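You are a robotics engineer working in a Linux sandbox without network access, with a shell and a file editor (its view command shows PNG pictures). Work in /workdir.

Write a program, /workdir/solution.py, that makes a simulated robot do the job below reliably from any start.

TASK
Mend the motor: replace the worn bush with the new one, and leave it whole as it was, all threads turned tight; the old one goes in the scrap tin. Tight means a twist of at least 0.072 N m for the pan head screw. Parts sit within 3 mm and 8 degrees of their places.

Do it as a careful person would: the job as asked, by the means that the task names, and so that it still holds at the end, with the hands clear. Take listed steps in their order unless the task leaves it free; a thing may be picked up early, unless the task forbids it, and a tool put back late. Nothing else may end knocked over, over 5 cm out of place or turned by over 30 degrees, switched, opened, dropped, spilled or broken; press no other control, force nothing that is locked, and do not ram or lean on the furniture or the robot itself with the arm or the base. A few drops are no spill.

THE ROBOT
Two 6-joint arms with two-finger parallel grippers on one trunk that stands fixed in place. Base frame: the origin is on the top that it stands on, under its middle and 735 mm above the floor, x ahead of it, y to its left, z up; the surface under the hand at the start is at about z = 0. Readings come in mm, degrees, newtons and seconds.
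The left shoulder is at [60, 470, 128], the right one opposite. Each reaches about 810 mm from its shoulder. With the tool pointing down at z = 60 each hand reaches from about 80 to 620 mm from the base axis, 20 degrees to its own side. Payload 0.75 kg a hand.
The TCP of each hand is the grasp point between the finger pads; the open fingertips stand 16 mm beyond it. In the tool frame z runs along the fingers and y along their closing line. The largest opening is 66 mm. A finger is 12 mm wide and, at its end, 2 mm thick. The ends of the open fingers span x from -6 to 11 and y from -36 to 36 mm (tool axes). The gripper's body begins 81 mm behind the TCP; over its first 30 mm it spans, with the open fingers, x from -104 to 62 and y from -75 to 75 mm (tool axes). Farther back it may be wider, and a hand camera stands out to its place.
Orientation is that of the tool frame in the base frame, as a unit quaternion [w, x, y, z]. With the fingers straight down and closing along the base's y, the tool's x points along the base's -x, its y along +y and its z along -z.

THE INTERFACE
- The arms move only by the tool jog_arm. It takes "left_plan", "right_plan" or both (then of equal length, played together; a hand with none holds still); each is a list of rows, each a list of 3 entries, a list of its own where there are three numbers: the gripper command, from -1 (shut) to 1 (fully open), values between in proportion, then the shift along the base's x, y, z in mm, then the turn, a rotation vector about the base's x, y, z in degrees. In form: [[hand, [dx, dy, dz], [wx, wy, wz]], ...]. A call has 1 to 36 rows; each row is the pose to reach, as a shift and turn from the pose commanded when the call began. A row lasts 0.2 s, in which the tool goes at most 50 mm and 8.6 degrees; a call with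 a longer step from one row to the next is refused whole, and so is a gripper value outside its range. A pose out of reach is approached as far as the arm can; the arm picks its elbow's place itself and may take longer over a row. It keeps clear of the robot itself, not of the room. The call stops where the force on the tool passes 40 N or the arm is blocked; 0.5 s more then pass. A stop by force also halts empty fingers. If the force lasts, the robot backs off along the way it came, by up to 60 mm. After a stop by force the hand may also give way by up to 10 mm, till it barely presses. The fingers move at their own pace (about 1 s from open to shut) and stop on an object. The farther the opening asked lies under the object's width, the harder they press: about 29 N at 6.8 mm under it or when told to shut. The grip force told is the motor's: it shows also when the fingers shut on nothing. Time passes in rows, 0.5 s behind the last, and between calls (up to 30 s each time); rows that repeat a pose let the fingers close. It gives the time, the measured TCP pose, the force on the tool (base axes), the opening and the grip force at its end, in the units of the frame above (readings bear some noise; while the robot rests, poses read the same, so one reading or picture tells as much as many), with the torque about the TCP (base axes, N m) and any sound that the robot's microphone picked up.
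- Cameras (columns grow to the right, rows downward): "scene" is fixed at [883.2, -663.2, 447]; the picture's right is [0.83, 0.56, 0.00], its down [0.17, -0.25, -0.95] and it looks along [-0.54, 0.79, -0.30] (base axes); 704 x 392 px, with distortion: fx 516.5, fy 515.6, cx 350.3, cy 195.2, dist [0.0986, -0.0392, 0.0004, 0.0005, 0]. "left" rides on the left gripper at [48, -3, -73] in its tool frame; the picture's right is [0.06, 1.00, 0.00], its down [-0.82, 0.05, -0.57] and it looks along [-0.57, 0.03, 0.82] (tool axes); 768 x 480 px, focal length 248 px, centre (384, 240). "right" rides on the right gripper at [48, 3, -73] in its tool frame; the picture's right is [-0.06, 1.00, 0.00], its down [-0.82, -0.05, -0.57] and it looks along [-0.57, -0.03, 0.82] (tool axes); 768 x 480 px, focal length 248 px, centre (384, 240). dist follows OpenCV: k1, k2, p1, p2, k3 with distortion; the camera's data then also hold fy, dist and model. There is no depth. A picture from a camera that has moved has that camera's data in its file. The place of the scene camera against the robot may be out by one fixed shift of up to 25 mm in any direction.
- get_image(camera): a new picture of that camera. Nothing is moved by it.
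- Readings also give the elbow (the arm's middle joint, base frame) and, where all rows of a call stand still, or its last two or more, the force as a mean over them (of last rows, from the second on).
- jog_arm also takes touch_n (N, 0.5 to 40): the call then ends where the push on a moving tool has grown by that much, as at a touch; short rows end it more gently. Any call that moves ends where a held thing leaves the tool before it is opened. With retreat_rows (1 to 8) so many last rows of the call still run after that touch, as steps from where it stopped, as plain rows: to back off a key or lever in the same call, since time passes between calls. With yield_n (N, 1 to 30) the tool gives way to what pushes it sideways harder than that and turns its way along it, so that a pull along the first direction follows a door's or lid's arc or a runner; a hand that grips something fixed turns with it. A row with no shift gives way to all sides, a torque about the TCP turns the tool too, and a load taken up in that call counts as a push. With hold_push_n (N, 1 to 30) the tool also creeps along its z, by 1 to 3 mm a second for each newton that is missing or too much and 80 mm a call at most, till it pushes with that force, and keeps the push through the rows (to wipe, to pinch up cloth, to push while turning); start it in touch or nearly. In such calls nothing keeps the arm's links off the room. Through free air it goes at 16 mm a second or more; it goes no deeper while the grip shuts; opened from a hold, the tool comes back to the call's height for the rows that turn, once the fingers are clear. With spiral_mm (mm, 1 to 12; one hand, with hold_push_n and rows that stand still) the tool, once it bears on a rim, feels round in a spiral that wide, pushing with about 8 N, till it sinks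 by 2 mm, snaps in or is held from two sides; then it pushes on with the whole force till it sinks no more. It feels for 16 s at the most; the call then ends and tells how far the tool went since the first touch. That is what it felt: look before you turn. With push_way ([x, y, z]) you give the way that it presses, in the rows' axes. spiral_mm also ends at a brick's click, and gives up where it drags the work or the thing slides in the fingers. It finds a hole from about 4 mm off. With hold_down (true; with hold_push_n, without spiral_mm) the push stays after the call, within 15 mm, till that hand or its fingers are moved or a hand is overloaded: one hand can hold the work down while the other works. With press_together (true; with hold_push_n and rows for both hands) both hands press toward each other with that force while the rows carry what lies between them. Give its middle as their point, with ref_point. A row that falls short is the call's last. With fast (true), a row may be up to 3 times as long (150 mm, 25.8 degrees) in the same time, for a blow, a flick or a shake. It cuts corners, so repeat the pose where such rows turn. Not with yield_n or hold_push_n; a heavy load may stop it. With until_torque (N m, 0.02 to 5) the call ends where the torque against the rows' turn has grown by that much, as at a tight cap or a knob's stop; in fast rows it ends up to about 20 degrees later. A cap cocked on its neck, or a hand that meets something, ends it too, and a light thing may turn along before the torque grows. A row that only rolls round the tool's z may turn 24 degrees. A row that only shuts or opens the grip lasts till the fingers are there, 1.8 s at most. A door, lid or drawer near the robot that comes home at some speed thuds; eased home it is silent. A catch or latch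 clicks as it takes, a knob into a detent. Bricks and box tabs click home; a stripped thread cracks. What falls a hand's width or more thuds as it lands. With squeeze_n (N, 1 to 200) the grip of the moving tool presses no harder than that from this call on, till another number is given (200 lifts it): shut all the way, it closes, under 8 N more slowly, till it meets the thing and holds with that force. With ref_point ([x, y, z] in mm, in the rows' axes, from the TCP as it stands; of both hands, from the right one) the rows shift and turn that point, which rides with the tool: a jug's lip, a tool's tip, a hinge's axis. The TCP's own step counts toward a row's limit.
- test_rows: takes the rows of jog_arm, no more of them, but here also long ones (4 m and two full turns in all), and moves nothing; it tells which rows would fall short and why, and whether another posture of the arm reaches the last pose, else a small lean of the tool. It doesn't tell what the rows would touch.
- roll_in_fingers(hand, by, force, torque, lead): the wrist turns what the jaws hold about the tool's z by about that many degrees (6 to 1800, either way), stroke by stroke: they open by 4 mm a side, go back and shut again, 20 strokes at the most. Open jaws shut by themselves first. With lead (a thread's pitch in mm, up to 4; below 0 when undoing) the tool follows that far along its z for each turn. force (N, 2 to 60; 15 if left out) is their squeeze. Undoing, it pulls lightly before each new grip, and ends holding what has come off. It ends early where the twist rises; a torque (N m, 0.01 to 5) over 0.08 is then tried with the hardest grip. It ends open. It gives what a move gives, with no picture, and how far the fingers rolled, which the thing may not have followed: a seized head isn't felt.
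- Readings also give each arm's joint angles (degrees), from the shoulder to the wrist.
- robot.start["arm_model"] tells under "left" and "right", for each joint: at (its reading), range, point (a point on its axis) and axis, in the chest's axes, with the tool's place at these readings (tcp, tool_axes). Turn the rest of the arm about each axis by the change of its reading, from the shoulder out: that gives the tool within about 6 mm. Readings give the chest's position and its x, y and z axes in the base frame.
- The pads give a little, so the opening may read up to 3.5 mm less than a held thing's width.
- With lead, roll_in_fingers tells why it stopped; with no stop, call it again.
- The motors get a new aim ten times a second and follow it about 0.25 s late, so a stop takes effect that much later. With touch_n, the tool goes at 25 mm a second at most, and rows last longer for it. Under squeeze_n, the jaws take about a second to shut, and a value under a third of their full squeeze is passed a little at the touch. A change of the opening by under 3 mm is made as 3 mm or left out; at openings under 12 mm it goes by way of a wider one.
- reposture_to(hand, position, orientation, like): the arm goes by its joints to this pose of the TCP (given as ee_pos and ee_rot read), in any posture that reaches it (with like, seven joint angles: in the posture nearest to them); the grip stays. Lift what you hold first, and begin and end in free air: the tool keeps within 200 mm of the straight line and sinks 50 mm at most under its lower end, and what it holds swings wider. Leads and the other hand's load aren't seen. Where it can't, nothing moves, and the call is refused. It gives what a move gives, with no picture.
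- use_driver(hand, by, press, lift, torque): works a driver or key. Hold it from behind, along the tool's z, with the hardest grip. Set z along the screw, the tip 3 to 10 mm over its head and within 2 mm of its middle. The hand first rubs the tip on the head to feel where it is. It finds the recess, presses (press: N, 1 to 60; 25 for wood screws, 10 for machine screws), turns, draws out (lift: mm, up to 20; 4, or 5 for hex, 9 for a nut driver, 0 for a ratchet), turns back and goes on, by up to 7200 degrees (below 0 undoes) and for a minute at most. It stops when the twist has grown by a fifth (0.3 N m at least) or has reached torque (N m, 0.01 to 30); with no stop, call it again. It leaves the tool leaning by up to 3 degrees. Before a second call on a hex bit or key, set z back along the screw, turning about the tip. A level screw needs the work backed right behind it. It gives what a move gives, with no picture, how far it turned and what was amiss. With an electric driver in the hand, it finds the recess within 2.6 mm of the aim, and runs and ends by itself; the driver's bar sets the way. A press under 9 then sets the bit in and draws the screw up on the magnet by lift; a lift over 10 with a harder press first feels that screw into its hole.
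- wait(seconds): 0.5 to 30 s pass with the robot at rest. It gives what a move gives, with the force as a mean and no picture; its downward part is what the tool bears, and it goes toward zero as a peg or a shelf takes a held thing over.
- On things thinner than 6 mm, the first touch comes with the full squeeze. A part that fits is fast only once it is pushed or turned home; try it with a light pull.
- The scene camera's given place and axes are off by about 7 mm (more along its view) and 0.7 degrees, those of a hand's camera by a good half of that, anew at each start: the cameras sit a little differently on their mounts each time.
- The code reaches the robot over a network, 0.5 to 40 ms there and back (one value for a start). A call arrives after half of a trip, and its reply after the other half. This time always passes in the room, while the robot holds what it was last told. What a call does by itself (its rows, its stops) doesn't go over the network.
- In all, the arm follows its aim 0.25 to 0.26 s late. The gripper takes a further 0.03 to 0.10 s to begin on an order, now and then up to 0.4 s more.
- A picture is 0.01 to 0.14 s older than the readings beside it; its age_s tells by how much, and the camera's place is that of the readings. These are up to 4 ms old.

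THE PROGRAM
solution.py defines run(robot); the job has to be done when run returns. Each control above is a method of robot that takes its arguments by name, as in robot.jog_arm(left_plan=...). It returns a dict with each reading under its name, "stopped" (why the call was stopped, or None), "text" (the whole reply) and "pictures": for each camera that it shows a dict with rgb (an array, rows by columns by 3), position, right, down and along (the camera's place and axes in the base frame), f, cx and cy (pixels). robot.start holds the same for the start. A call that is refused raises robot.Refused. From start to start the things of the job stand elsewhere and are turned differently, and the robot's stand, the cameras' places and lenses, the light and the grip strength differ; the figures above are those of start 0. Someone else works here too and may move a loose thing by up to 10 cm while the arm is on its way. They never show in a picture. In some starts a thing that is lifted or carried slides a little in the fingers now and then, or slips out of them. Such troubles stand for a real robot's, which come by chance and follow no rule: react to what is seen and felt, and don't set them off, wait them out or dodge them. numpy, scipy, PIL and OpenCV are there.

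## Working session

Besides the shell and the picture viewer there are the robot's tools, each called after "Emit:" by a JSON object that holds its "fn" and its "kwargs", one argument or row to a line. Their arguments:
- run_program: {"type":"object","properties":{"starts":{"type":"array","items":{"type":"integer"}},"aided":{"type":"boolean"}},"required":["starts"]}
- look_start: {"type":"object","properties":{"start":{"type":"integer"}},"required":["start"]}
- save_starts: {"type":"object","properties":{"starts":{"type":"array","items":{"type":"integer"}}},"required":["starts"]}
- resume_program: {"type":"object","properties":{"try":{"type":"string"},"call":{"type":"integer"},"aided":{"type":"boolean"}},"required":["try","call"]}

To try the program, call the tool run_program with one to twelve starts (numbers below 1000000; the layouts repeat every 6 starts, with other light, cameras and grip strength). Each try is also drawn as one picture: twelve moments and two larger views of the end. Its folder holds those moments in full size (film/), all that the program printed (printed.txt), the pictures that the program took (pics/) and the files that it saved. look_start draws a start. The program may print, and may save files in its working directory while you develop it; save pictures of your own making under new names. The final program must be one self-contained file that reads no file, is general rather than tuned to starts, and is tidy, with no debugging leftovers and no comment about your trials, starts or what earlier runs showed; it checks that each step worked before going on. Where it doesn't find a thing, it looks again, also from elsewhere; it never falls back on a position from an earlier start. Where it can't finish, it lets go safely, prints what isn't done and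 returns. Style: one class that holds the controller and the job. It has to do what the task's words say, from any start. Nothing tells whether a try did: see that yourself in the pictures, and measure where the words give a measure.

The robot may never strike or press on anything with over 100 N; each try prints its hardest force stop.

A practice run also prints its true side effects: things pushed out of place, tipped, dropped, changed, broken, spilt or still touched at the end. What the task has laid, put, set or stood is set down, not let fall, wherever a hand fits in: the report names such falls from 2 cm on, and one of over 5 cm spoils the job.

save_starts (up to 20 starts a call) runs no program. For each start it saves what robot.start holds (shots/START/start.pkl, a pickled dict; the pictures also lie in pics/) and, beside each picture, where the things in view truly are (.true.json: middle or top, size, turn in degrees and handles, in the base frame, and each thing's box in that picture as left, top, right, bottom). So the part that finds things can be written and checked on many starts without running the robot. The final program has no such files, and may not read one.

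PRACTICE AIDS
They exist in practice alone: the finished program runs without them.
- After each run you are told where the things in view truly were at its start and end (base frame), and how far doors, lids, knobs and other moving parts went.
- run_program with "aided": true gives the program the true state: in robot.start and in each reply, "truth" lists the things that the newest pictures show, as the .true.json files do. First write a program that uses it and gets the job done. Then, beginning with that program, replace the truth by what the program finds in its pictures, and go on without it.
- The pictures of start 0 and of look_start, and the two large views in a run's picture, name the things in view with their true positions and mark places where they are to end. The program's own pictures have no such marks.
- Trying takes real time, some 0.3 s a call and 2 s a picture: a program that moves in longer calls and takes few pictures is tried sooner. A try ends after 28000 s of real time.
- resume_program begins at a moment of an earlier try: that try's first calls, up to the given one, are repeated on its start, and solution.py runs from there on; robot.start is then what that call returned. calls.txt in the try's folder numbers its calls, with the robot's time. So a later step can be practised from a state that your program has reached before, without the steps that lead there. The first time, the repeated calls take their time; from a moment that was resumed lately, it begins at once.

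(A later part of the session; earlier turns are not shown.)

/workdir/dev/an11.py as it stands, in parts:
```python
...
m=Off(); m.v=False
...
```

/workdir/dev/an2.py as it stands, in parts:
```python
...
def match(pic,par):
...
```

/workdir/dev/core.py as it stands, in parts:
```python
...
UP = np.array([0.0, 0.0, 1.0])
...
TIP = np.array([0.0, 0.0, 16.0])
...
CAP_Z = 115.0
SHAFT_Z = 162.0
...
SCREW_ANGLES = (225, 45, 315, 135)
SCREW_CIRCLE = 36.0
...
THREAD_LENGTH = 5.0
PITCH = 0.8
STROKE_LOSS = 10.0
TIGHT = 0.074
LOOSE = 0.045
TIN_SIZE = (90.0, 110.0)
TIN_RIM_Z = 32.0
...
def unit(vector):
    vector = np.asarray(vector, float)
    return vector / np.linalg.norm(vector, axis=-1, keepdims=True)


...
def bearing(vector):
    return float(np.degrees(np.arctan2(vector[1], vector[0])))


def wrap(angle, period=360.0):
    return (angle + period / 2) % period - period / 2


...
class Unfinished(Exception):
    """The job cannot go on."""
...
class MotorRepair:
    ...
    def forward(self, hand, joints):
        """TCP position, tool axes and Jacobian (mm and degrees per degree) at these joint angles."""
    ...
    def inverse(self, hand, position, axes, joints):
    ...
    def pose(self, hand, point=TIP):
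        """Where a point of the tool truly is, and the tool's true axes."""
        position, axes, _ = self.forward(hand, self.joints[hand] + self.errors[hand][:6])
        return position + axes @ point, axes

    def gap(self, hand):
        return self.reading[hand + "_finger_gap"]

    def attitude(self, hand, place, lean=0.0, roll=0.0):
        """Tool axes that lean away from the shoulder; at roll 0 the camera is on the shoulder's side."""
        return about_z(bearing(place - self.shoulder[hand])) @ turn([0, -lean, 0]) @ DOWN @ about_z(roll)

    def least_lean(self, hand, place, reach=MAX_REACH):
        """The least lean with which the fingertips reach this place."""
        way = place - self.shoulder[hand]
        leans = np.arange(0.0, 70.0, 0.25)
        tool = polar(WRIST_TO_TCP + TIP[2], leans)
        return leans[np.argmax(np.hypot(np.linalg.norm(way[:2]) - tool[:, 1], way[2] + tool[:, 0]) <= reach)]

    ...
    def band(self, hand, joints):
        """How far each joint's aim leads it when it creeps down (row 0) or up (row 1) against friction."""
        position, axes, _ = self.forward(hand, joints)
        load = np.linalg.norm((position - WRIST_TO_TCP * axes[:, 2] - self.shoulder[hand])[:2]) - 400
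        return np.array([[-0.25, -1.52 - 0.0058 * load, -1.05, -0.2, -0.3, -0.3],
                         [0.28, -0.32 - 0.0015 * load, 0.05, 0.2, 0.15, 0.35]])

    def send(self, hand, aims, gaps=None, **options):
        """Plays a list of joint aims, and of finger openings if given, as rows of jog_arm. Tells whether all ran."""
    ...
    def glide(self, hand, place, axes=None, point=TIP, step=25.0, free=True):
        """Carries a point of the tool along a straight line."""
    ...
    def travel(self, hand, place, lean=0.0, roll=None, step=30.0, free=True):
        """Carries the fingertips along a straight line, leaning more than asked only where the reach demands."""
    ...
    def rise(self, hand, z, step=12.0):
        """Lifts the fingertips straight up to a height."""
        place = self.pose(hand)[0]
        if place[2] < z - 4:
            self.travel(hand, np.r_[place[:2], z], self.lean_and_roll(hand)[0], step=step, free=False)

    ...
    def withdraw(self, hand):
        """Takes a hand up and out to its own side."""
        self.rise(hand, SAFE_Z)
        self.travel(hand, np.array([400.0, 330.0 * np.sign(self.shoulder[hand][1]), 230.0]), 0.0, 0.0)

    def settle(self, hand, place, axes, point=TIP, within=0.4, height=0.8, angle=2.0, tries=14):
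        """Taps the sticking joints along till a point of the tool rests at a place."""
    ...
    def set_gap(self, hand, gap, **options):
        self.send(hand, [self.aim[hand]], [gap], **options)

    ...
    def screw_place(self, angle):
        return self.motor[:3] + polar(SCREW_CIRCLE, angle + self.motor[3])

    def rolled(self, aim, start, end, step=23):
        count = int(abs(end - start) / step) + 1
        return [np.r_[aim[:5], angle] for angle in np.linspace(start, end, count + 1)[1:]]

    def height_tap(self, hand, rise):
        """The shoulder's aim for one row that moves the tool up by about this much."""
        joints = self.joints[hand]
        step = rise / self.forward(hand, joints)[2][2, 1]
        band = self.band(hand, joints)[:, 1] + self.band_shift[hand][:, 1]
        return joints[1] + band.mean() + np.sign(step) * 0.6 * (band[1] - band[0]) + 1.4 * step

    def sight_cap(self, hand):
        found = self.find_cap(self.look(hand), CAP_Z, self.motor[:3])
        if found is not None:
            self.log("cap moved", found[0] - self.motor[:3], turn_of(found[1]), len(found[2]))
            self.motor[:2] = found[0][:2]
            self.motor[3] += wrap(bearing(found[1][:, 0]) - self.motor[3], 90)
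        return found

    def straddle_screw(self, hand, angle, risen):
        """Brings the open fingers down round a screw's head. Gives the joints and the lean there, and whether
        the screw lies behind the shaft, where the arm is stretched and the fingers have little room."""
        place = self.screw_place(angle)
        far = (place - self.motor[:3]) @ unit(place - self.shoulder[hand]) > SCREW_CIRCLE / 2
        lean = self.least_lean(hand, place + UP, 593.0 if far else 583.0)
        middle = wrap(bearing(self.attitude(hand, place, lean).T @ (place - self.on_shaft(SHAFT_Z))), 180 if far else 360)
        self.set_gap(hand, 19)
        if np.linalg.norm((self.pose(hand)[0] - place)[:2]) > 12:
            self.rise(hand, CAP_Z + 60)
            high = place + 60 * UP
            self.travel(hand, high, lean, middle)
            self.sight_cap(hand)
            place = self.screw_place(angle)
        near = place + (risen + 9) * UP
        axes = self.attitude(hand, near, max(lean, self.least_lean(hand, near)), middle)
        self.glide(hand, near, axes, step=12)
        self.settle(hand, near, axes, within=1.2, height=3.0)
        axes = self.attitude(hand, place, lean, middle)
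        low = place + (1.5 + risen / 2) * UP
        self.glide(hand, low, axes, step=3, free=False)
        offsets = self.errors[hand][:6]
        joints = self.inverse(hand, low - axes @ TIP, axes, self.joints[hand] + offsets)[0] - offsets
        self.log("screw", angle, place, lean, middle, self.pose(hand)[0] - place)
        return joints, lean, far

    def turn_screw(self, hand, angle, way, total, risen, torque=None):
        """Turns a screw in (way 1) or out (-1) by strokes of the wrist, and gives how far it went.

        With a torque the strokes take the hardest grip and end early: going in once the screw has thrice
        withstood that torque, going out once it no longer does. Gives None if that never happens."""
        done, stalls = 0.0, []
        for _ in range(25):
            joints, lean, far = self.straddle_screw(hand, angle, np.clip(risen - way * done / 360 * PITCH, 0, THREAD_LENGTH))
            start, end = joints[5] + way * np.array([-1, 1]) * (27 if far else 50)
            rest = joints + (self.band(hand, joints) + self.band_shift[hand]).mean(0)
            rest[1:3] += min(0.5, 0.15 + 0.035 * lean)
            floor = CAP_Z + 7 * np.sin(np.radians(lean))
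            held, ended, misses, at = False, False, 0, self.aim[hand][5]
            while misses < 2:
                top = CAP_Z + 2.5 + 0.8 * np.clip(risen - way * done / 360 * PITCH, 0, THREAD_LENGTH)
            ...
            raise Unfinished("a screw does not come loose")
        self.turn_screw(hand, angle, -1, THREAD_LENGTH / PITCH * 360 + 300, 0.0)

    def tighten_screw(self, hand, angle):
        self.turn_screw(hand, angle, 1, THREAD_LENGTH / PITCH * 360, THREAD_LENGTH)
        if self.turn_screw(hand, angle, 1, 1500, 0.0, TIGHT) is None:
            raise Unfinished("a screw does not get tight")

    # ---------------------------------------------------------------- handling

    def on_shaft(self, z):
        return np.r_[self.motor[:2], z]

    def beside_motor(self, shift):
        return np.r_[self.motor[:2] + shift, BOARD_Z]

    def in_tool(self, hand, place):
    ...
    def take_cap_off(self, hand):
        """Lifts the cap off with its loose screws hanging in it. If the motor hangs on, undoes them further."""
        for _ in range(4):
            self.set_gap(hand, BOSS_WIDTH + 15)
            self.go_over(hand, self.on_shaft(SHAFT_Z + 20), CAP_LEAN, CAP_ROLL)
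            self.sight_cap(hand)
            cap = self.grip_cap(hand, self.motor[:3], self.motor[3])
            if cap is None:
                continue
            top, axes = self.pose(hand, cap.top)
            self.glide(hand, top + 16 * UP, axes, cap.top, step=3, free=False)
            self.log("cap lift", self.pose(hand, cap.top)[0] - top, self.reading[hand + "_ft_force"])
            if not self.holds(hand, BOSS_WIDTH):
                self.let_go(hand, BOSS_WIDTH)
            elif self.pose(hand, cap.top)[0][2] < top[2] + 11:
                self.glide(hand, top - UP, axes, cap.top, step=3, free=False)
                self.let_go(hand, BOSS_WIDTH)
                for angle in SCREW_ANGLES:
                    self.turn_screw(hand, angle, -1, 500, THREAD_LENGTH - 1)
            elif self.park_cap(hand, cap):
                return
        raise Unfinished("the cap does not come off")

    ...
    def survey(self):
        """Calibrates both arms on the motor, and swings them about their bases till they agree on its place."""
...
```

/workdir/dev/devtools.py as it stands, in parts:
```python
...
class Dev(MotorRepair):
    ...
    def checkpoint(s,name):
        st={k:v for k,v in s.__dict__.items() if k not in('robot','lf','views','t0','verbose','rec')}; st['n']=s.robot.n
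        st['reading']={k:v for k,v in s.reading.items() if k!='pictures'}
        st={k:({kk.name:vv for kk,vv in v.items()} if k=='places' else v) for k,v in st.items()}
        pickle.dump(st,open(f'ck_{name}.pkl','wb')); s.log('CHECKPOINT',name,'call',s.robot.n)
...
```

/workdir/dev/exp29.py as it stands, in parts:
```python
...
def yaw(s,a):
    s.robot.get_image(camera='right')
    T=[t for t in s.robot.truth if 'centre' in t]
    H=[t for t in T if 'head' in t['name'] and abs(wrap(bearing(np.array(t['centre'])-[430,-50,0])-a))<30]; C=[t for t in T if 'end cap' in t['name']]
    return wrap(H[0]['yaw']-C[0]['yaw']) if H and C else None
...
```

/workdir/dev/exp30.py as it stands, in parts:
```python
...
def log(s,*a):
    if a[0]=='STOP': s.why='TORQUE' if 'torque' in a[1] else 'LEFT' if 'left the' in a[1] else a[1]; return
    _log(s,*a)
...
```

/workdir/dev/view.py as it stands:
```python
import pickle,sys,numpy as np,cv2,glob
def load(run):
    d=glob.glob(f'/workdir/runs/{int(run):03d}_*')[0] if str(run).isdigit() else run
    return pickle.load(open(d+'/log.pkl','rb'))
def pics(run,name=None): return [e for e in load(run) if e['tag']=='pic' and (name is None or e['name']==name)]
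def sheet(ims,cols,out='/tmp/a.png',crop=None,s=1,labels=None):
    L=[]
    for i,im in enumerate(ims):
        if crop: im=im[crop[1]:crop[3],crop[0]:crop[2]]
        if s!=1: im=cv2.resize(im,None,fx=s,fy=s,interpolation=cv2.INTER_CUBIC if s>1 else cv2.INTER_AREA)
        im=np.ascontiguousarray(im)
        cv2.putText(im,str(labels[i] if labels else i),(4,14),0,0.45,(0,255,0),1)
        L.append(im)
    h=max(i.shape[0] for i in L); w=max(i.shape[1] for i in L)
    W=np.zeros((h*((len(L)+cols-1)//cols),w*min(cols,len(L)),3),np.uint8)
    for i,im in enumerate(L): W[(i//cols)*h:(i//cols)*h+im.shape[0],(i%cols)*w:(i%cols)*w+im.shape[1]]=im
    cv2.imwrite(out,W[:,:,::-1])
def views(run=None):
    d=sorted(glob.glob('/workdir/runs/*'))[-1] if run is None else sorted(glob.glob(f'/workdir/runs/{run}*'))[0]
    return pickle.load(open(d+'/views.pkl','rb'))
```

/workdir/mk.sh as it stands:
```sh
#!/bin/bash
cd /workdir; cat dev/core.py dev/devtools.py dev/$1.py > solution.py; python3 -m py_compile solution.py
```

```bash
cd /workdir
python3 - <<'E'
import glob,re
for f in sorted(glob.glob('/workdir/runs/050_*/log.txt')):
    out=[];why=''
    for l in open(f):
        if 'STOP' in l: why='T' if 'torque' in l else 'L'
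        if 'CHECKPOINT u' in l: out.append('|')
        k=re.match(r'\[.*?\] torque (0.0[45]) (\S+) (\S+) (\S+) (\S+)',l)
        if k: out.append('%s%.1f'%(why+'%d:'%abs(float(k[3])) if k[2]=='True' else '',float(k[4])))
    print(f[-10:-8],' '.join(out), [l.split(']')[2].split()[0] for l in open(f) if re.search(r'\] screw ',l)][:9:2])
E
```

```text
32 0.8 | 1.6 | L21:2.5 L16:2.3 L28:1.8 L34:2.5 L16:2.6 1.5 | 1.5 | ['0.0', '11.75', '5.25', '5.25', '6.0']
33 1.0 | 1.1 | L28:1.9 0.8 | L5:2.1 L61:1.8 1.1 | ['0.0', '12.5', '6.0', '6.0', '6.0']
34 1.0 | 1.3 | 1.7 | L19:2.6 L54:2.2 1.2 | ['0.0', '10.0', '3.0', '3.25', '4.75']
35 1.6 | 1.1 | 2.0 | 1.4 | ['0.0', '10.0', '3.25', '4.5']
36 0.7 | 0.7 | 0.5 | L17:2.2 1.7 | ['0.0', '10.25', '3.5', '3.75', '4.75']
37 1.4 | 0.7 | 0.2 | -0.1 | ['0.0', '12.25', '5.75', '6.0', '6.75']
38 1.1 | 1.0 | 1.3 | 1.1 | ['0.0', '11.75', '5.25', '6.25', '6.25']
39 -0.0 | 1.0 | 1.1 | 0.9 | ['0.0', '12.5', '12.5', '6.25', '6.75']
40 0.9 | 1.0 | 1.1 | 1.9 | ['0.0', '9.75', '3.0', '3.25', '3.0']
41 2.6 | 0.6 | 0.3 | 1.5 | ['0.0', '10.25', '3.25', '4.75', '4.5']
42 1.7 | 1.1 | L30:2.6 L26:2.8 0.6 | L23:1.7 1.4 | ['0.0', '10.5', '3.75', '5.0', '4.75']
43 0.4 | T49:1.2 1.7 | 1.1 | 0.6 | ['0.0', '12.0', '5.5', '6.5']
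```

```bash
cd /workdir && python3 - <<'E'
import sys; sys.path.insert(0,'/workdir/dev')
from an11 import *
import re
why={int(k[1]):k[2] for k in re.finditer(r'\[(\d+) \d+s\] STOP .*?: the (\w+)',open('runs/052_start3/log.txt').read())}
rec,chain=pickle.load(open('runs/052_start3/rec.pkl','rb')); st=pickle.load(open('runs/052_start3/ck_t315.pkl','rb')); m.__dict__.update(st)
for r in rec:
    if 1112<r['n']<1137 or 1167<r['n']<1175:
        p,a,_=m.forward('right',r['q']+m.errors['right'][:6]); pa,aa,_=m.forward('right',r['aims'][-1]-m.band('right',r['q']).mean(0)+m.errors['right'][:6])
        print(r['n'],len(r['aims']),(p+a@TIP-m.screw_place(315)).round(1),(pa+aa@TIP-m.screw_place(315)).round(1),'q6',r['q'][5].round(),'F',r['F'],r['gap'],why.get(r['n']-1,''))
E
grep "screw 315" runs/052_start3/log.txt | cut -c1-150
```

```text
1113 3 [ 1.7 -1.1  4.5] [ 2.  -3.1  7.3] q6 -83.0 F [6.0, 4.7, 1.3] 19.5 
1114 10 [-1.6 -0.7  0.5] [-0.3 -1.9 -5.4] q6 -133.0 F [-2.7, -2.1, 3.0] 7.7 
1116 13 [-1.1 -1.   1.3] [-0.2 -1.9 -5.4] q6 -115.0 F [-2.7, -2.8, -4.6] 7.4 torque
1117 17 [ 0.5 -1.   1.1] [-0.3 -1.9 -5.4] q6 -133.0 F [-2.3, -2.7, 0.6] 7.4 
1119 13 [ 5.  -5.3  1.5] [-0.2 -1.9 -5.4] q6 -84.0 F [2.4, 3.2, 0.8] 0.0 held
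1120 16 [ 5.  -5.2  2.8] [-0.3 -1.9 -5.4] q6 -133.0 F [-0.1, -1.6, 0.2] 0.0 
1121 8 [-0.2 -1.9  2.3] [-0.3 -1.9 -5.4] q6 -133.0 F [-4.9, -3.2, -0.6] 7.2 
1123 13 [ 5.9 -4.7  0.5] [-0.2 -1.9 -5.4] q6 -109.0 F [3.6, 3.1, 0.6] 0.0 held
1124 17 [ 0.1 -2.   0.5] [-0.3 -1.9 -5.4] q6 -133.0 F [2.7, 1.8, 5.4] 7.7 
1126 13 [ 4.3 -6.   1.7] [-0.2 -1.9 -5.4] q6 -99.0 F [-1.5, -1.1, -2.0] 0.0 held
1127 16 [ 0.8 -1.8  0.9] [-0.3 -1.9 -5.4] q6 -133.0 F [0.1, -0.2, 1.9] 7.0 
1129 13 [ 4.8 -6.1  0.6] [-0.2 -1.9 -5.4] q6 -79.0 F [2.5, 1.0, 0.8] 0.0 held
1130 15 [ 1.  -2.1  0.7] [-0.3 -1.9 -5.4] q6 -133.0 F [3.6, 2.1, 3.1] 7.0 
1132 13 [ 4.2 -6.4  0.8] [-0.2 -1.9 -5.4] q6 -83.0 F [-0.7, -1.8, -1.3] 0.0 held
1133 16 [-0.4 -1.9  0.7] [-0.3 -1.9 -5.4] q6 -133.0 F [-1.5, -1.6, 5.5] 7.4 
1135 13 [ 1.  -2.7  0.8] [-0.2 -1.9 -5.4] q6 -113.0 F [-1.4, -1.7, -1.4] 7.4 torque
1168 17 [ 0.4 -1.4  2.5] [-1. -1. -5.] q6 -133.0 F [-1.2, -1.0, 1.3] 7.2 
1170 13 [ 0.1 -1.1  5. ] [-0.9 -1.  -5. ] q6 -103.0 F [1.5, 0.6, 1.0] 0.0 held
1171 17 [-0.3 -1.1  1.5] [-1.  -1.  -5.1] q6 -133.0 F [1.6, 1.3, 4.0] 7.4 
1173 13 [ 0.7 -2.2  1.3] [-0.9 -1.  -5.1] q6 -112.0 F [-2.3, -1.8, -2.7] 7.4 torque
[1081 2050s] screw 315 [466.94 -71.   115.  ] 6.25 -83.5 [-0.57  0.58  2.38]
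[1113 2172s] screw 315 [466.94 -71.   115.  ] 6.25 -83.37 [ 1.67 -1.07  4.54]
[1147 2236s] screw 315 [466.94 -71.   115.  ] 6.25 -83.37 [ 0.09 -0.58  1.12]
[1164 2257s] screw 315 [466.94 -71.   115.  ] 6.25 -83.37 [0.35 0.61 6.45]
```

```bash
cd /workdir && cp dev/core.py dev/core_v5.py && cat > /tmp/ed3.py <<'E'
p='/workdir/dev/core.py'; s=open(p).read()
def rep(a,b,n=1):
    global s
    assert s.count(a)==n,(s.count(a),a)
    s=s.replace(a,b)
def between(a,b,new):
    global s
    i=s.index(a); j=s.index(b,i) if b else len(s)
    s=s[:i]+new+s[j:]
between('    def straddle_screw(','    # ---------------------------------------------------------------- handling','''    def straddle_screw(self, hand, angle, risen):
        """Brings the open fingers down round a screw's head. Gives the joints and the lean there, and whether
        the screw lies behind the shaft, where the arm is stretched and the fingers have little room."""
        place = self.screw_place(angle)
        outward = unit((place - self.shoulder[hand]) * [1, 1, 0])
        far = (place - self.motor[:3]) @ outward > SCREW_CIRCLE / 2
        lean = self.least_lean(hand, place + UP, 593.0 if far else 583.0)
        middle = wrap(bearing(self.attitude(hand, place, lean).T @ (place - self.on_shaft(SHAFT_Z))), 180 if far else 360)
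        self.set_gap(hand, 19)
        if np.linalg.norm((self.pose(hand)[0] - place)[:2]) > 12:
            self.rise(hand, CAP_Z + 60)
            self.travel(hand, place + 60 * UP, lean, middle)
            self.sight_cap(hand)
        place = self.screw_place(angle) + 0.1 * lean * outward
        near = place + (risen + 9) * UP
        axes = self.attitude(hand, near, max(lean, self.least_lean(hand, near)), middle)
        self.glide(hand, near, axes, step=12)
        self.settle(hand, near, axes, within=1.2, height=3.0)
        axes = self.attitude(hand, place, lean, middle)
        low = place + (1.5 + risen / 2) * UP
        self.glide(hand, low, axes, step=3, free=False)
        offsets = self.errors[hand][:6]
        joints = self.inverse(hand, low - axes @ TIP, axes, self.joints[hand] + offsets)[0] - offsets
        self.log("screw", angle, place, lean, middle, self.pose(hand)[0] - place)
        return joints, lean, far

    def regrip(self, hand, rest, tap, gap):
        """Opens the fingers, rolls them back, taps them up or down if asked and shuts them on the head again."""
        aims = [self.aim[hand], np.r_[rest[:5], self.aim[hand][5]], *self.rolled(rest, self.aim[hand][5], rest[5])]
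        if tap:
            aims += [np.r_[rest[0], self.height_tap(hand, tap), rest[2:]], rest]
        self.send(hand, aims + [rest] * 3, [15] * (len(aims) + 2) + [gap])
        return self.holds_head(hand) and self.reading[hand + "_gripper_force"] > 8.5

    def holds_head(self, hand):
        return 6.9 < self.gap(hand) < 10.5

    def leave_head(self, hand, roll):
        self.set_gap(hand, 15)
        self.send(hand, self.rolled(self.aim[hand], self.aim[hand][5], roll))
        self.set_gap(hand, 19)

    def strokes(self, hand, angle, way, risen, hard):
        """Grips a screw's head anew for each stroke of the wrist, in (way 1) or out (-1), and gives the stroke's aims."""
        for _ in range(25):
            joints, lean, far = self.straddle_screw(hand, angle, risen)
            span = way * (44 if hard else 54 if far else 100)
            rest = joints + (self.band(hand, joints) + self.band_shift[hand]).mean(0)
            rest[1:3] += min(0.5, 0.15 + 0.035 * lean)
            rest[5] = joints[5] - span / 2
            floor, misses = CAP_Z + 7 * np.sin(np.radians(lean)), 0
            while misses < 2:
                over, room = self.pose(hand)[0][2] - floor, CAP_Z + 2.5 + 0.8 * risen - floor
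                astray = over > 0.8 * room or (way > 0 and not far and over < 0.4)
                held = self.regrip(hand, rest, astray * (0.45 * room - over), 0 if hard else 5.5)
                self.log("  " if held else "miss", f"risen {risen:.1f}", self.pose(hand)[0] - self.screw_place(angle), self.gap(hand), self.reading[hand + "_gripper_force"])
                misses = 0 if held else misses + 1
                if held:
                    yield np.array(self.rolled(rest, rest[5], rest[5] + span, 4 if hard else 23))
                    risen = np.clip(risen - (span - way * STROKE_LOSS) / 360 * PITCH, 0, THREAD_LENGTH)
            self.leave_head(hand, joints[5])
            self.rise(hand, CAP_Z + 24)
            self.sight_cap(hand)
        raise Unfinished("a screw's head could not be gripped")

    def spin_screw(self, hand, angle, way, total, risen):
        """Runs a loose screw in or out by so many degrees, with a light grip."""
        for stroke in self.strokes(hand, angle, way, risen, hard=False):
            start = self.joints[hand][5]
            if self.send(hand, [*stroke, stroke[-1]]):
                total -= abs(stroke[-1, 5] - start) - STROKE_LOSS
            if total <= 0:
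                return self.leave_head(hand, stroke[:, 5].mean())

    def strain_screw(self, hand, angle, way, torque, tries):
        """Works a screw with the hardest grip till, twice running, it withstands a torque going in or gives
        way below it going out. Tells whether it did. A stroke that loses the head doesn't count."""
        running = 0
        for count, stroke in enumerate(self.strokes(hand, angle, way, 0.0, hard=True), 1):
            self.log("  before", self.pose(hand)[0] - self.screw_place(angle))
            withstood = not self.send(hand, stroke, until_torque=torque)
            self.log("torque", torque, withstood, self.joints[hand][5] - stroke[0, 5], self.pose(hand)[0] - self.screw_place(angle), self.gap(hand))
            if self.holds_head(hand):
                running = running + 1 if withstood == (way > 0) else 0
                if withstood:
                    self.send(hand, self.rolled(stroke[-1], self.aim[hand][5], stroke[-1, 5], 3))
            if running == 2 or count == tries:
                self.leave_head(hand, stroke[:, 5].mean())
                return running == 2

    def undo_screw(self, hand, angle):
        if not self.strain_screw(hand, angle, -1, FIRM, 20):
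            raise Unfinished("a screw does not come loose")
        self.spin_screw(hand, angle, -1, THREAD_TURN + 300, 0.0)

    def tighten_screw(self, hand, angle):
        self.spin_screw(hand, angle, 1, THREAD_TURN, THREAD_LENGTH)
        if not self.strain_screw(hand, angle, 1, FIRM, 50):
            raise Unfinished("a screw does not get tight")
        self.strain_screw(hand, angle, 1, TIGHT, 10)

''')
rep('''TIGHT = 0.074
LOOSE = 0.045
''','''THREAD_TURN = THREAD_LENGTH / PITCH * 360
# A torque stop goes by what exceeds the wrist's friction: at FIRM the true twist has already passed TIGHT.
# The strokes that follow aim for TIGHT as told by the stop itself, which is close to what the fingers can hold.
FIRM = 0.05
TIGHT = 0.072
''')
rep('self.turn_screw(hand, angle, -1, 500, THREAD_LENGTH - 1)','self.spin_screw(hand, angle, -1, 500, THREAD_LENGTH - 1)')
rep('def rolled(self, aim, start, end, step=23):\n','def rolled(self, aim, start, end, step=23):\n        """An aim with the wrist rolling from one angle to another."""\n')
open(p,'w').write(s)
E
python3 /tmp/ed3.py; sed -e '/^def stroke(/,$d' dev/exp29.py > dev/exp31.py; cat >> dev/exp31.py <<'E'
def go(s):
    s.survey(); s.checkpoint('cal'); h='right'
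    for a in SCREW_ANGLES:
        ok=s.strain_screw(h,a,-1,FIRM,20); y0=yaw(s,a)
        s.spin_screw(h,a,-1,80,0); y1=yaw(s,a)
        s.spin_screw(h,a,1,80,0.3); y2=yaw(s,a); n=s.robot.n
        ok1=s.strain_screw(h,a,1,FIRM,50); y3=yaw(s,a); n1=s.robot.n
        ok2=s.strain_screw(h,a,1,TIGHT,10); y4=yaw(s,a)
        s.log('RES',a,ok,y0,y1,y2,'firm',ok1,y3,n1-n,'tight',ok2,y4,s.robot.n-n1)
    s.withdraw(h)
E
./mk.sh exp31
```

```text
(no output)
```

Emit:
{"fn": "run_program", "kwargs": {
  "starts": [33,39,3,37,12,8],
  "aided": true
}}

```text
start 33: the program ran to its end; ended at 570 s after 374 calls; force stops 0; side effects: none; picture: runs/055_start33/film.png
truly, at the start (base frame, mm): new bush middle [480.0, 100.0, 22.0], turned 90.0 degrees; oil slinger middle [430.0, -50.0, 114.0], turned 90.0 degrees; vented end cap middle [430.0, -50.0, 104.0], turned 90.0 degrees; bush retainer middle [430.0, -50.0, 95.0], turned 90.0 degrees; pan head screw middle [405.0, -25.0, 110.0], turned 90.0 degrees; pan head screw middle [405.0, -75.0, 110.0], turned 90.0 degrees; pan head screw middle [455.0, -75.0, 110.0], turned 90.0 degrees; pan head screw middle [455.0, -25.0, 110.0], turned 90.0 degrees; scrap tin top [390.0, 250.0, 16.0], turned 90.0 degrees; motor leaflet middle [180.0, -73.0, 133.0], turned 88.0 degrees; customer motor middle [415.0, -50.0, 87.0], turned 90.0 degrees; motor service board middle [460.0, -50.0, 19.0], turned 90.0 degrees; scrap tin middle [390.0, 250.0, 23.0], turned 90.0 degrees; service screwdriver middle [560.0, 240.0, 27.0], turned -90.0 degrees
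truly, at the end (base frame, mm): new bush middle [480.0, 100.0, 22.0], turned 90.0 degrees; oil slinger middle [428.0, -49.0, 114.0], turned 90.0 degrees; vented end cap middle [429.0, -49.0, 103.0], turned 90.0 degrees; bush retainer middle [429.0, -49.0, 95.0], turned 90.0 degrees; pan head screw middle [403.0, -24.0, 110.0], turned 73.0 degrees; pan head screw middle [403.0, -75.0, 110.0], turned 75.0 degrees; pan head screw middle [454.0, -74.0, 110.0], turned 72.0 degrees; pan head screw middle [454.0, -24.0, 110.0], turned 65.0 degrees; scrap tin top [390.0, 250.0, 16.0], turned 90.0 degrees; scrap tin middle [390.0, 250.0, 23.0], turned 90.0 degrees; service screwdriver middle [560.0, 240.0, 27.0], turned -90.0 degrees; customer motor middle [414.0, -49.0, 87.0], turned 90.0 degrees; motor leaflet middle [180.0, -73.0, 133.0], turned 88.0 degrees; motor service board middle [460.0, -50.0, 19.0], turned 90.0 degrees

start 39: the program ran to its end; ended at 593 s after 373 calls; force stops 0; side effects: none; picture: runs/055_start39/film.png
truly, at the start (base frame, mm): new bush middle [480.0, 100.0, 22.0], turned 90.0 degrees; oil slinger middle [430.0, -50.0, 114.0], turned 90.0 degrees; vented end cap middle [430.0, -50.0, 104.0], turned 90.0 degrees; bush retainer middle [430.0, -50.0, 95.0], turned 90.0 degrees; pan head screw middle [405.0, -24.0, 110.0], turned 90.0 degrees; pan head screw middle [405.0, -75.0, 110.0], turned 90.0 degrees; pan head screw middle [455.0, -75.0, 110.0], turned 90.0 degrees; pan head screw middle [455.0, -24.0, 110.0], turned 90.0 degrees; scrap tin top [390.0, 250.0, 16.0], turned 90.0 degrees; motor leaflet middle [180.0, -73.0, 133.0], turned 88.0 degrees; customer motor middle [415.0, -50.0, 87.0], turned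 90.0 degrees; scrap tin middle [390.0, 250.0, 23.0], turned 90.0 degrees; motor service board middle [460.0, -50.0, 19.0], turned 90.0 degrees; service screwdriver middle [560.0, 240.0, 27.0], turned -90.0 degrees
truly, at the end (base frame, mm): new bush middle [480.0, 100.0, 22.0], turned 90.0 degrees; oil slinger middle [429.0, -48.0, 114.0], turned 90.0 degrees; vented end cap middle [429.0, -49.0, 103.0], turned 91.0 degrees; pan head screw middle [403.0, -24.0, 110.0], turned 73.0 degrees; pan head screw middle [404.0, -74.0, 110.0], turned 72.0 degrees; pan head screw middle [455.0, -74.0, 110.0], turned 71.0 degrees; pan head screw middle [454.0, -23.0, 110.0], turned 80.0 degrees; scrap tin top [390.0, 250.0, 16.0], turned 90.0 degrees; scrap tin middle [390.0, 250.0, 23.0], turned 90.0 degrees; service screwdriver middle [560.0, 240.0, 27.0], turned -90.0 degrees; customer motor middle [414.0, -49.0, 87.0], turned 91.0 degrees; motor leaflet middle [180.0, -73.0, 133.0], turned 88.0 degrees; motor service board middle [460.0, -50.0, 19.0], turned 90.0 degrees

start 3: the program ran to its end; ended at 577 s after 378 calls; force stops 0; side effects: none; picture: runs/055_start3/film.png
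truly, at the start (base frame, mm): new bush middle [480.0, 100.0, 22.0], turned 90.0 degrees; vented end cap middle [430.0, -50.0, 104.0], turned 90.0 degrees; pan head screw middle [405.0, -75.0, 110.0], turned 90.0 degrees; pan head screw middle [455.0, -75.0, 110.0], turned 90.0 degrees; pan head screw middle [455.0, -24.0, 110.0], turned 90.0 degrees; scrap tin top [390.0, 250.0, 16.0], turned 90.0 degrees; motor leaflet middle [180.0, -73.0, 133.0], turned 88.0 degrees; customer motor middle [415.0, -50.0, 87.0], turned 90.0 degrees; scrap tin middle [390.0, 250.0, 23.0], turned 90.0 degrees; motor service board middle [460.0, -50.0, 19.0], turned 90.0 degrees; service screwdriver middle [560.0, 240.0, 27.0], turned -90.0 degrees
truly, at the end (base frame, mm): new bush middle [480.0, 100.0, 22.0], turned 90.0 degrees; vented end cap middle [430.0, -49.0, 103.0], turned 90.0 degrees; pan head screw middle [404.0, -24.0, 110.0], turned 71.0 degrees; pan head screw middle [404.0, -75.0, 110.0], turned 70.0 degrees; pan head screw middle [455.0, -75.0, 110.0], turned 71.0 degrees; pan head screw middle [455.0, -24.0, 110.0], turned 58.0 degrees; scrap tin top [390.0, 250.0, 16.0], turned 90.0 degrees; scrap tin middle [390.0, 250.0, 23.0], turned 90.0 degrees; service screwdriver middle [560.0, 240.0, 27.0], turned -90.0 degrees; customer motor middle [415.0, -49.0, 87.0], turned 90.0 degrees; motor leaflet middle [180.0, -73.0, 133.0], turned 88.0 degrees; motor service board middle [460.0, -50.0, 19.0], turned 90.0 degrees

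start 37: the program ran to its end; ended at 544 s after 352 calls; force stops 0; side effects: none; picture: runs/055_start37/film.png
truly, at the start (base frame, mm): new bush middle [480.0, 100.0, 22.0], turned 90.0 degrees; vented end cap middle [430.0, -50.0, 104.0], turned 90.0 degrees; pan head screw middle [405.0, -75.0, 110.0], turned 90.0 degrees; pan head screw middle [455.0, -75.0, 110.0], turned 90.0 degrees; pan head screw middle [455.0, -25.0, 110.0], turned 90.0 degrees; scrap tin top [390.0, 250.0, 16.0], turned 90.0 degrees; motor leaflet middle [164.0, -117.0, 133.0], turned 90.0 degrees; customer motor middle [415.0, -50.0, 87.0], turned 90.0 degrees; scrap tin middle [390.0, 250.0, 23.0], turned 90.0 degrees; motor service board middle [460.0, -50.0, 19.0], turned 90.0 degrees; service screwdriver middle [560.0, 240.0, 27.0], turned -90.0 degrees
truly, at the end (base frame, mm): new bush middle [480.0, 100.0, 22.0], turned 90.0 degrees; vented end cap middle [429.0, -50.0, 103.0], turned 90.0 degrees; pan head screw middle [404.0, -24.0, 110.0], turned 70.0 degrees; pan head screw middle [404.0, -75.0, 110.0], turned 72.0 degrees; pan head screw middle [454.0, -75.0, 110.0], turned 70.0 degrees; pan head screw middle [455.0, -24.0, 110.0], turned 68.0 degrees; scrap tin top [390.0, 250.0, 16.0], turned 90.0 degrees; scrap tin middle [390.0, 250.0, 23.0], turned 90.0 degrees; service screwdriver middle [560.0, 240.0, 27.0], turned -90.0 degrees; customer motor middle [414.0, -50.0, 87.0], turned 90.0 degrees; motor leaflet middle [164.0, -117.0, 133.0], turned 90.0 degrees; motor service board middle [460.0, -50.0, 19.0], turned 90.0 degrees

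start 12: the program ran to its end; ended at 550 s after 363 calls; force stops 0; side effects: none; picture: runs/055_start12/film.png
truly, at the start (base frame, mm): new bush middle [480.0, 100.0, 22.0], turned 90.0 degrees; vented end cap middle [430.0, -50.0, 104.0], turned 90.0 degrees; pan head screw middle [405.0, -25.0, 110.0], turned 90.0 degrees; pan head screw middle [405.0, -75.0, 110.0], turned 90.0 degrees; pan head screw middle [455.0, -75.0, 110.0], turned 90.0 degrees; pan head screw middle [455.0, -25.0, 110.0], turned 90.0 degrees; scrap tin top [390.0, 250.0, 16.0], turned 90.0 degrees; motor leaflet middle [170.0, -113.0, 133.0], turned 88.0 degrees; customer motor middle [415.0, -50.0, 87.0], turned 90.0 degrees; scrap tin middle [390.0, 250.0, 23.0], turned 90.0 degrees; motor service board middle [460.0, -50.0, 19.0], turned 90.0 degrees; service screwdriver middle [560.0, 240.0, 27.0], turned -90.0 degrees
truly, at the end (base frame, mm): new bush middle [480.0, 100.0, 22.0], turned 90.0 degrees; vented end cap middle [430.0, -50.0, 103.0], turned 90.0 degrees; pan head screw middle [404.0, -24.0, 110.0], turned 71.0 degrees; pan head screw middle [404.0, -75.0, 110.0], turned 73.0 degrees; pan head screw middle [455.0, -75.0, 110.0], turned 70.0 degrees; pan head screw middle [455.0, -24.0, 110.0], turned 60.0 degrees; scrap tin top [390.0, 250.0, 16.0], turned 90.0 degrees; scrap tin middle [390.0, 250.0, 23.0], turned 90.0 degrees; service screwdriver middle [560.0, 240.0, 27.0], turned -90.0 degrees; customer motor middle [415.0, -50.0, 87.0], turned 90.0 degrees; motor leaflet middle [170.0, -113.0, 133.0], turned 88.0 degrees; motor service board middle [460.0, -50.0, 19.0], turned 90.0 degrees

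start 8: the program ran to its end; ended at 571 s after 355 calls; force stops 0; side effects: none; picture: runs/055_start8/film.png
truly, at the start (base frame, mm): new bush middle [480.0, 100.0, 22.0], turned 90.0 degrees; oil slinger middle [430.0, -50.0, 114.0], turned 90.0 degrees; vented end cap middle [430.0, -50.0, 104.0], turned 90.0 degrees; bush retainer middle [430.0, -50.0, 95.0], turned 90.0 degrees; pan head screw middle [405.0, -75.0, 110.0], turned 90.0 degrees; pan head screw middle [455.0, -75.0, 110.0], turned 90.0 degrees; pan head screw middle [455.0, -25.0, 110.0], turned 90.0 degrees; scrap tin top [390.0, 250.0, 16.0], turned 90.0 degrees; motor leaflet middle [175.0, -35.0, 133.0], turned 88.0 degrees; customer motor middle [415.0, -50.0, 87.0], turned 90.0 degrees; scrap tin middle [390.0, 250.0, 23.0], turned 90.0 degrees; motor service board middle [460.0, -50.0, 19.0], turned 90.0 degrees; service screwdriver middle [560.0, 240.0, 27.0], turned -90.0 degrees
truly, at the end (base frame, mm): new bush middle [480.0, 100.0, 22.0], turned 90.0 degrees; vented end cap middle [429.0, -49.0, 103.0], turned 90.0 degrees; pan head screw middle [404.0, -24.0, 110.0], turned 71.0 degrees; pan head screw middle [404.0, -75.0, 110.0], turned 72.0 degrees; pan head screw middle [455.0, -75.0, 110.0], turned 69.0 degrees; pan head screw middle [454.0, -24.0, 110.0], turned 58.0 degrees; scrap tin top [390.0, 250.0, 16.0], turned 90.0 degrees; scrap tin middle [390.0, 250.0, 23.0], turned 90.0 degrees; service screwdriver middle [560.0, 240.0, 27.0], turned -90.0 degrees; customer motor middle [414.0, -49.0, 87.0], turned 90.0 degrees; motor service board middle [460.0, -50.0, 19.0], turned 90.0 degrees; motor leaflet middle [175.0, -35.0, 133.0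], turned 88.0 degrees
```

```bash
cd /workdir && for f in runs/055_*/log.txt; do echo $f; grep "\] RES\|Error\|real\|HEARD\|Unfin" $f | cut -d' ' -f4- | cut -c1-150; done
```

```text
runs/055_start12/log.txt
225 True 87.0 -175.0 86.0 firm True -16.0 25 tight True -18.0 15
45 True 88.0 161.0 78.0 firm True -12.0 17 tight True -30.0 15
315 True 80.0 178.0 81.0 firm True -18.0 19 tight True -19.0 16
135 True 93.0 -168.0 93.0 firm True -17.0 24 tight True -19.0 15
583.18
runs/055_start3/log.txt
225 True 87.0 -173.0 87.0 firm True -13.0 19 tight True -20.0 27
45 True 68.0 179.0 94.0 firm True -29.0 20 tight True -32.0 15
315 True 87.0 -172.0 93.0 firm True -16.0 20 tight True -19.0 15
135 True 90.0 -176.0 82.0 firm True -16.0 21 tight True -19.0 15
665.37
runs/055_start33/log.txt
225 True 86.0 -175.0 86.0 firm True -14.0 33 tight True -16.0 16
45 True 65.0 159.0 64.0 firm True -8.0 18 tight True -26.0 16
315 True 86.0 -175.0 93.0 firm True -16.0 20 tight True -19.0 19
135 True 91.0 -174.0 85.0 firm True -14.0 21 tight True -17.0 15
656.91
runs/055_start37/log.txt
225 True 87.0 -174.0 85.0 firm True -16.0 21 tight True -18.0 15
45 True 89.0 -174.0 85.0 firm True -17.0 20 tight True -22.0 15
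315 True 125.0 -135.0 125.0 firm True -17.0 21 tight True -19.0 16
135 True 90.0 164.0 64.0 firm True -18.0 17 tight True -20.0 15
624.62
runs/055_start39/log.txt
225 True 86.0 -175.0 85.0 firm True -14.0 19 tight True -20.0 22
45 True 36.0 130.0 46.0 firm True -7.0 20 tight True -11.0 17
315 True 86.0 -174.0 91.0 firm True -15.0 19 tight True -20.0 24
135 True 89.0 -177.0 88.0 firm True -14.0 19 tight True -18.0 21
687.27
runs/055_start8/log.txt
225 True 88.0 -173.0 88.0 firm True -16.0 19 tight True -18.0 21
45 True 89.0 -174.0 81.0 firm True -12.0 19 tight True -33.0 15
315 True 89.0 -171.0 90.0 firm True -20.0 22 tight True -21.0 15
135 True 89.0 -172.0 88.0 firm True -17.0 19 tight True -19.0 15
621.77
```

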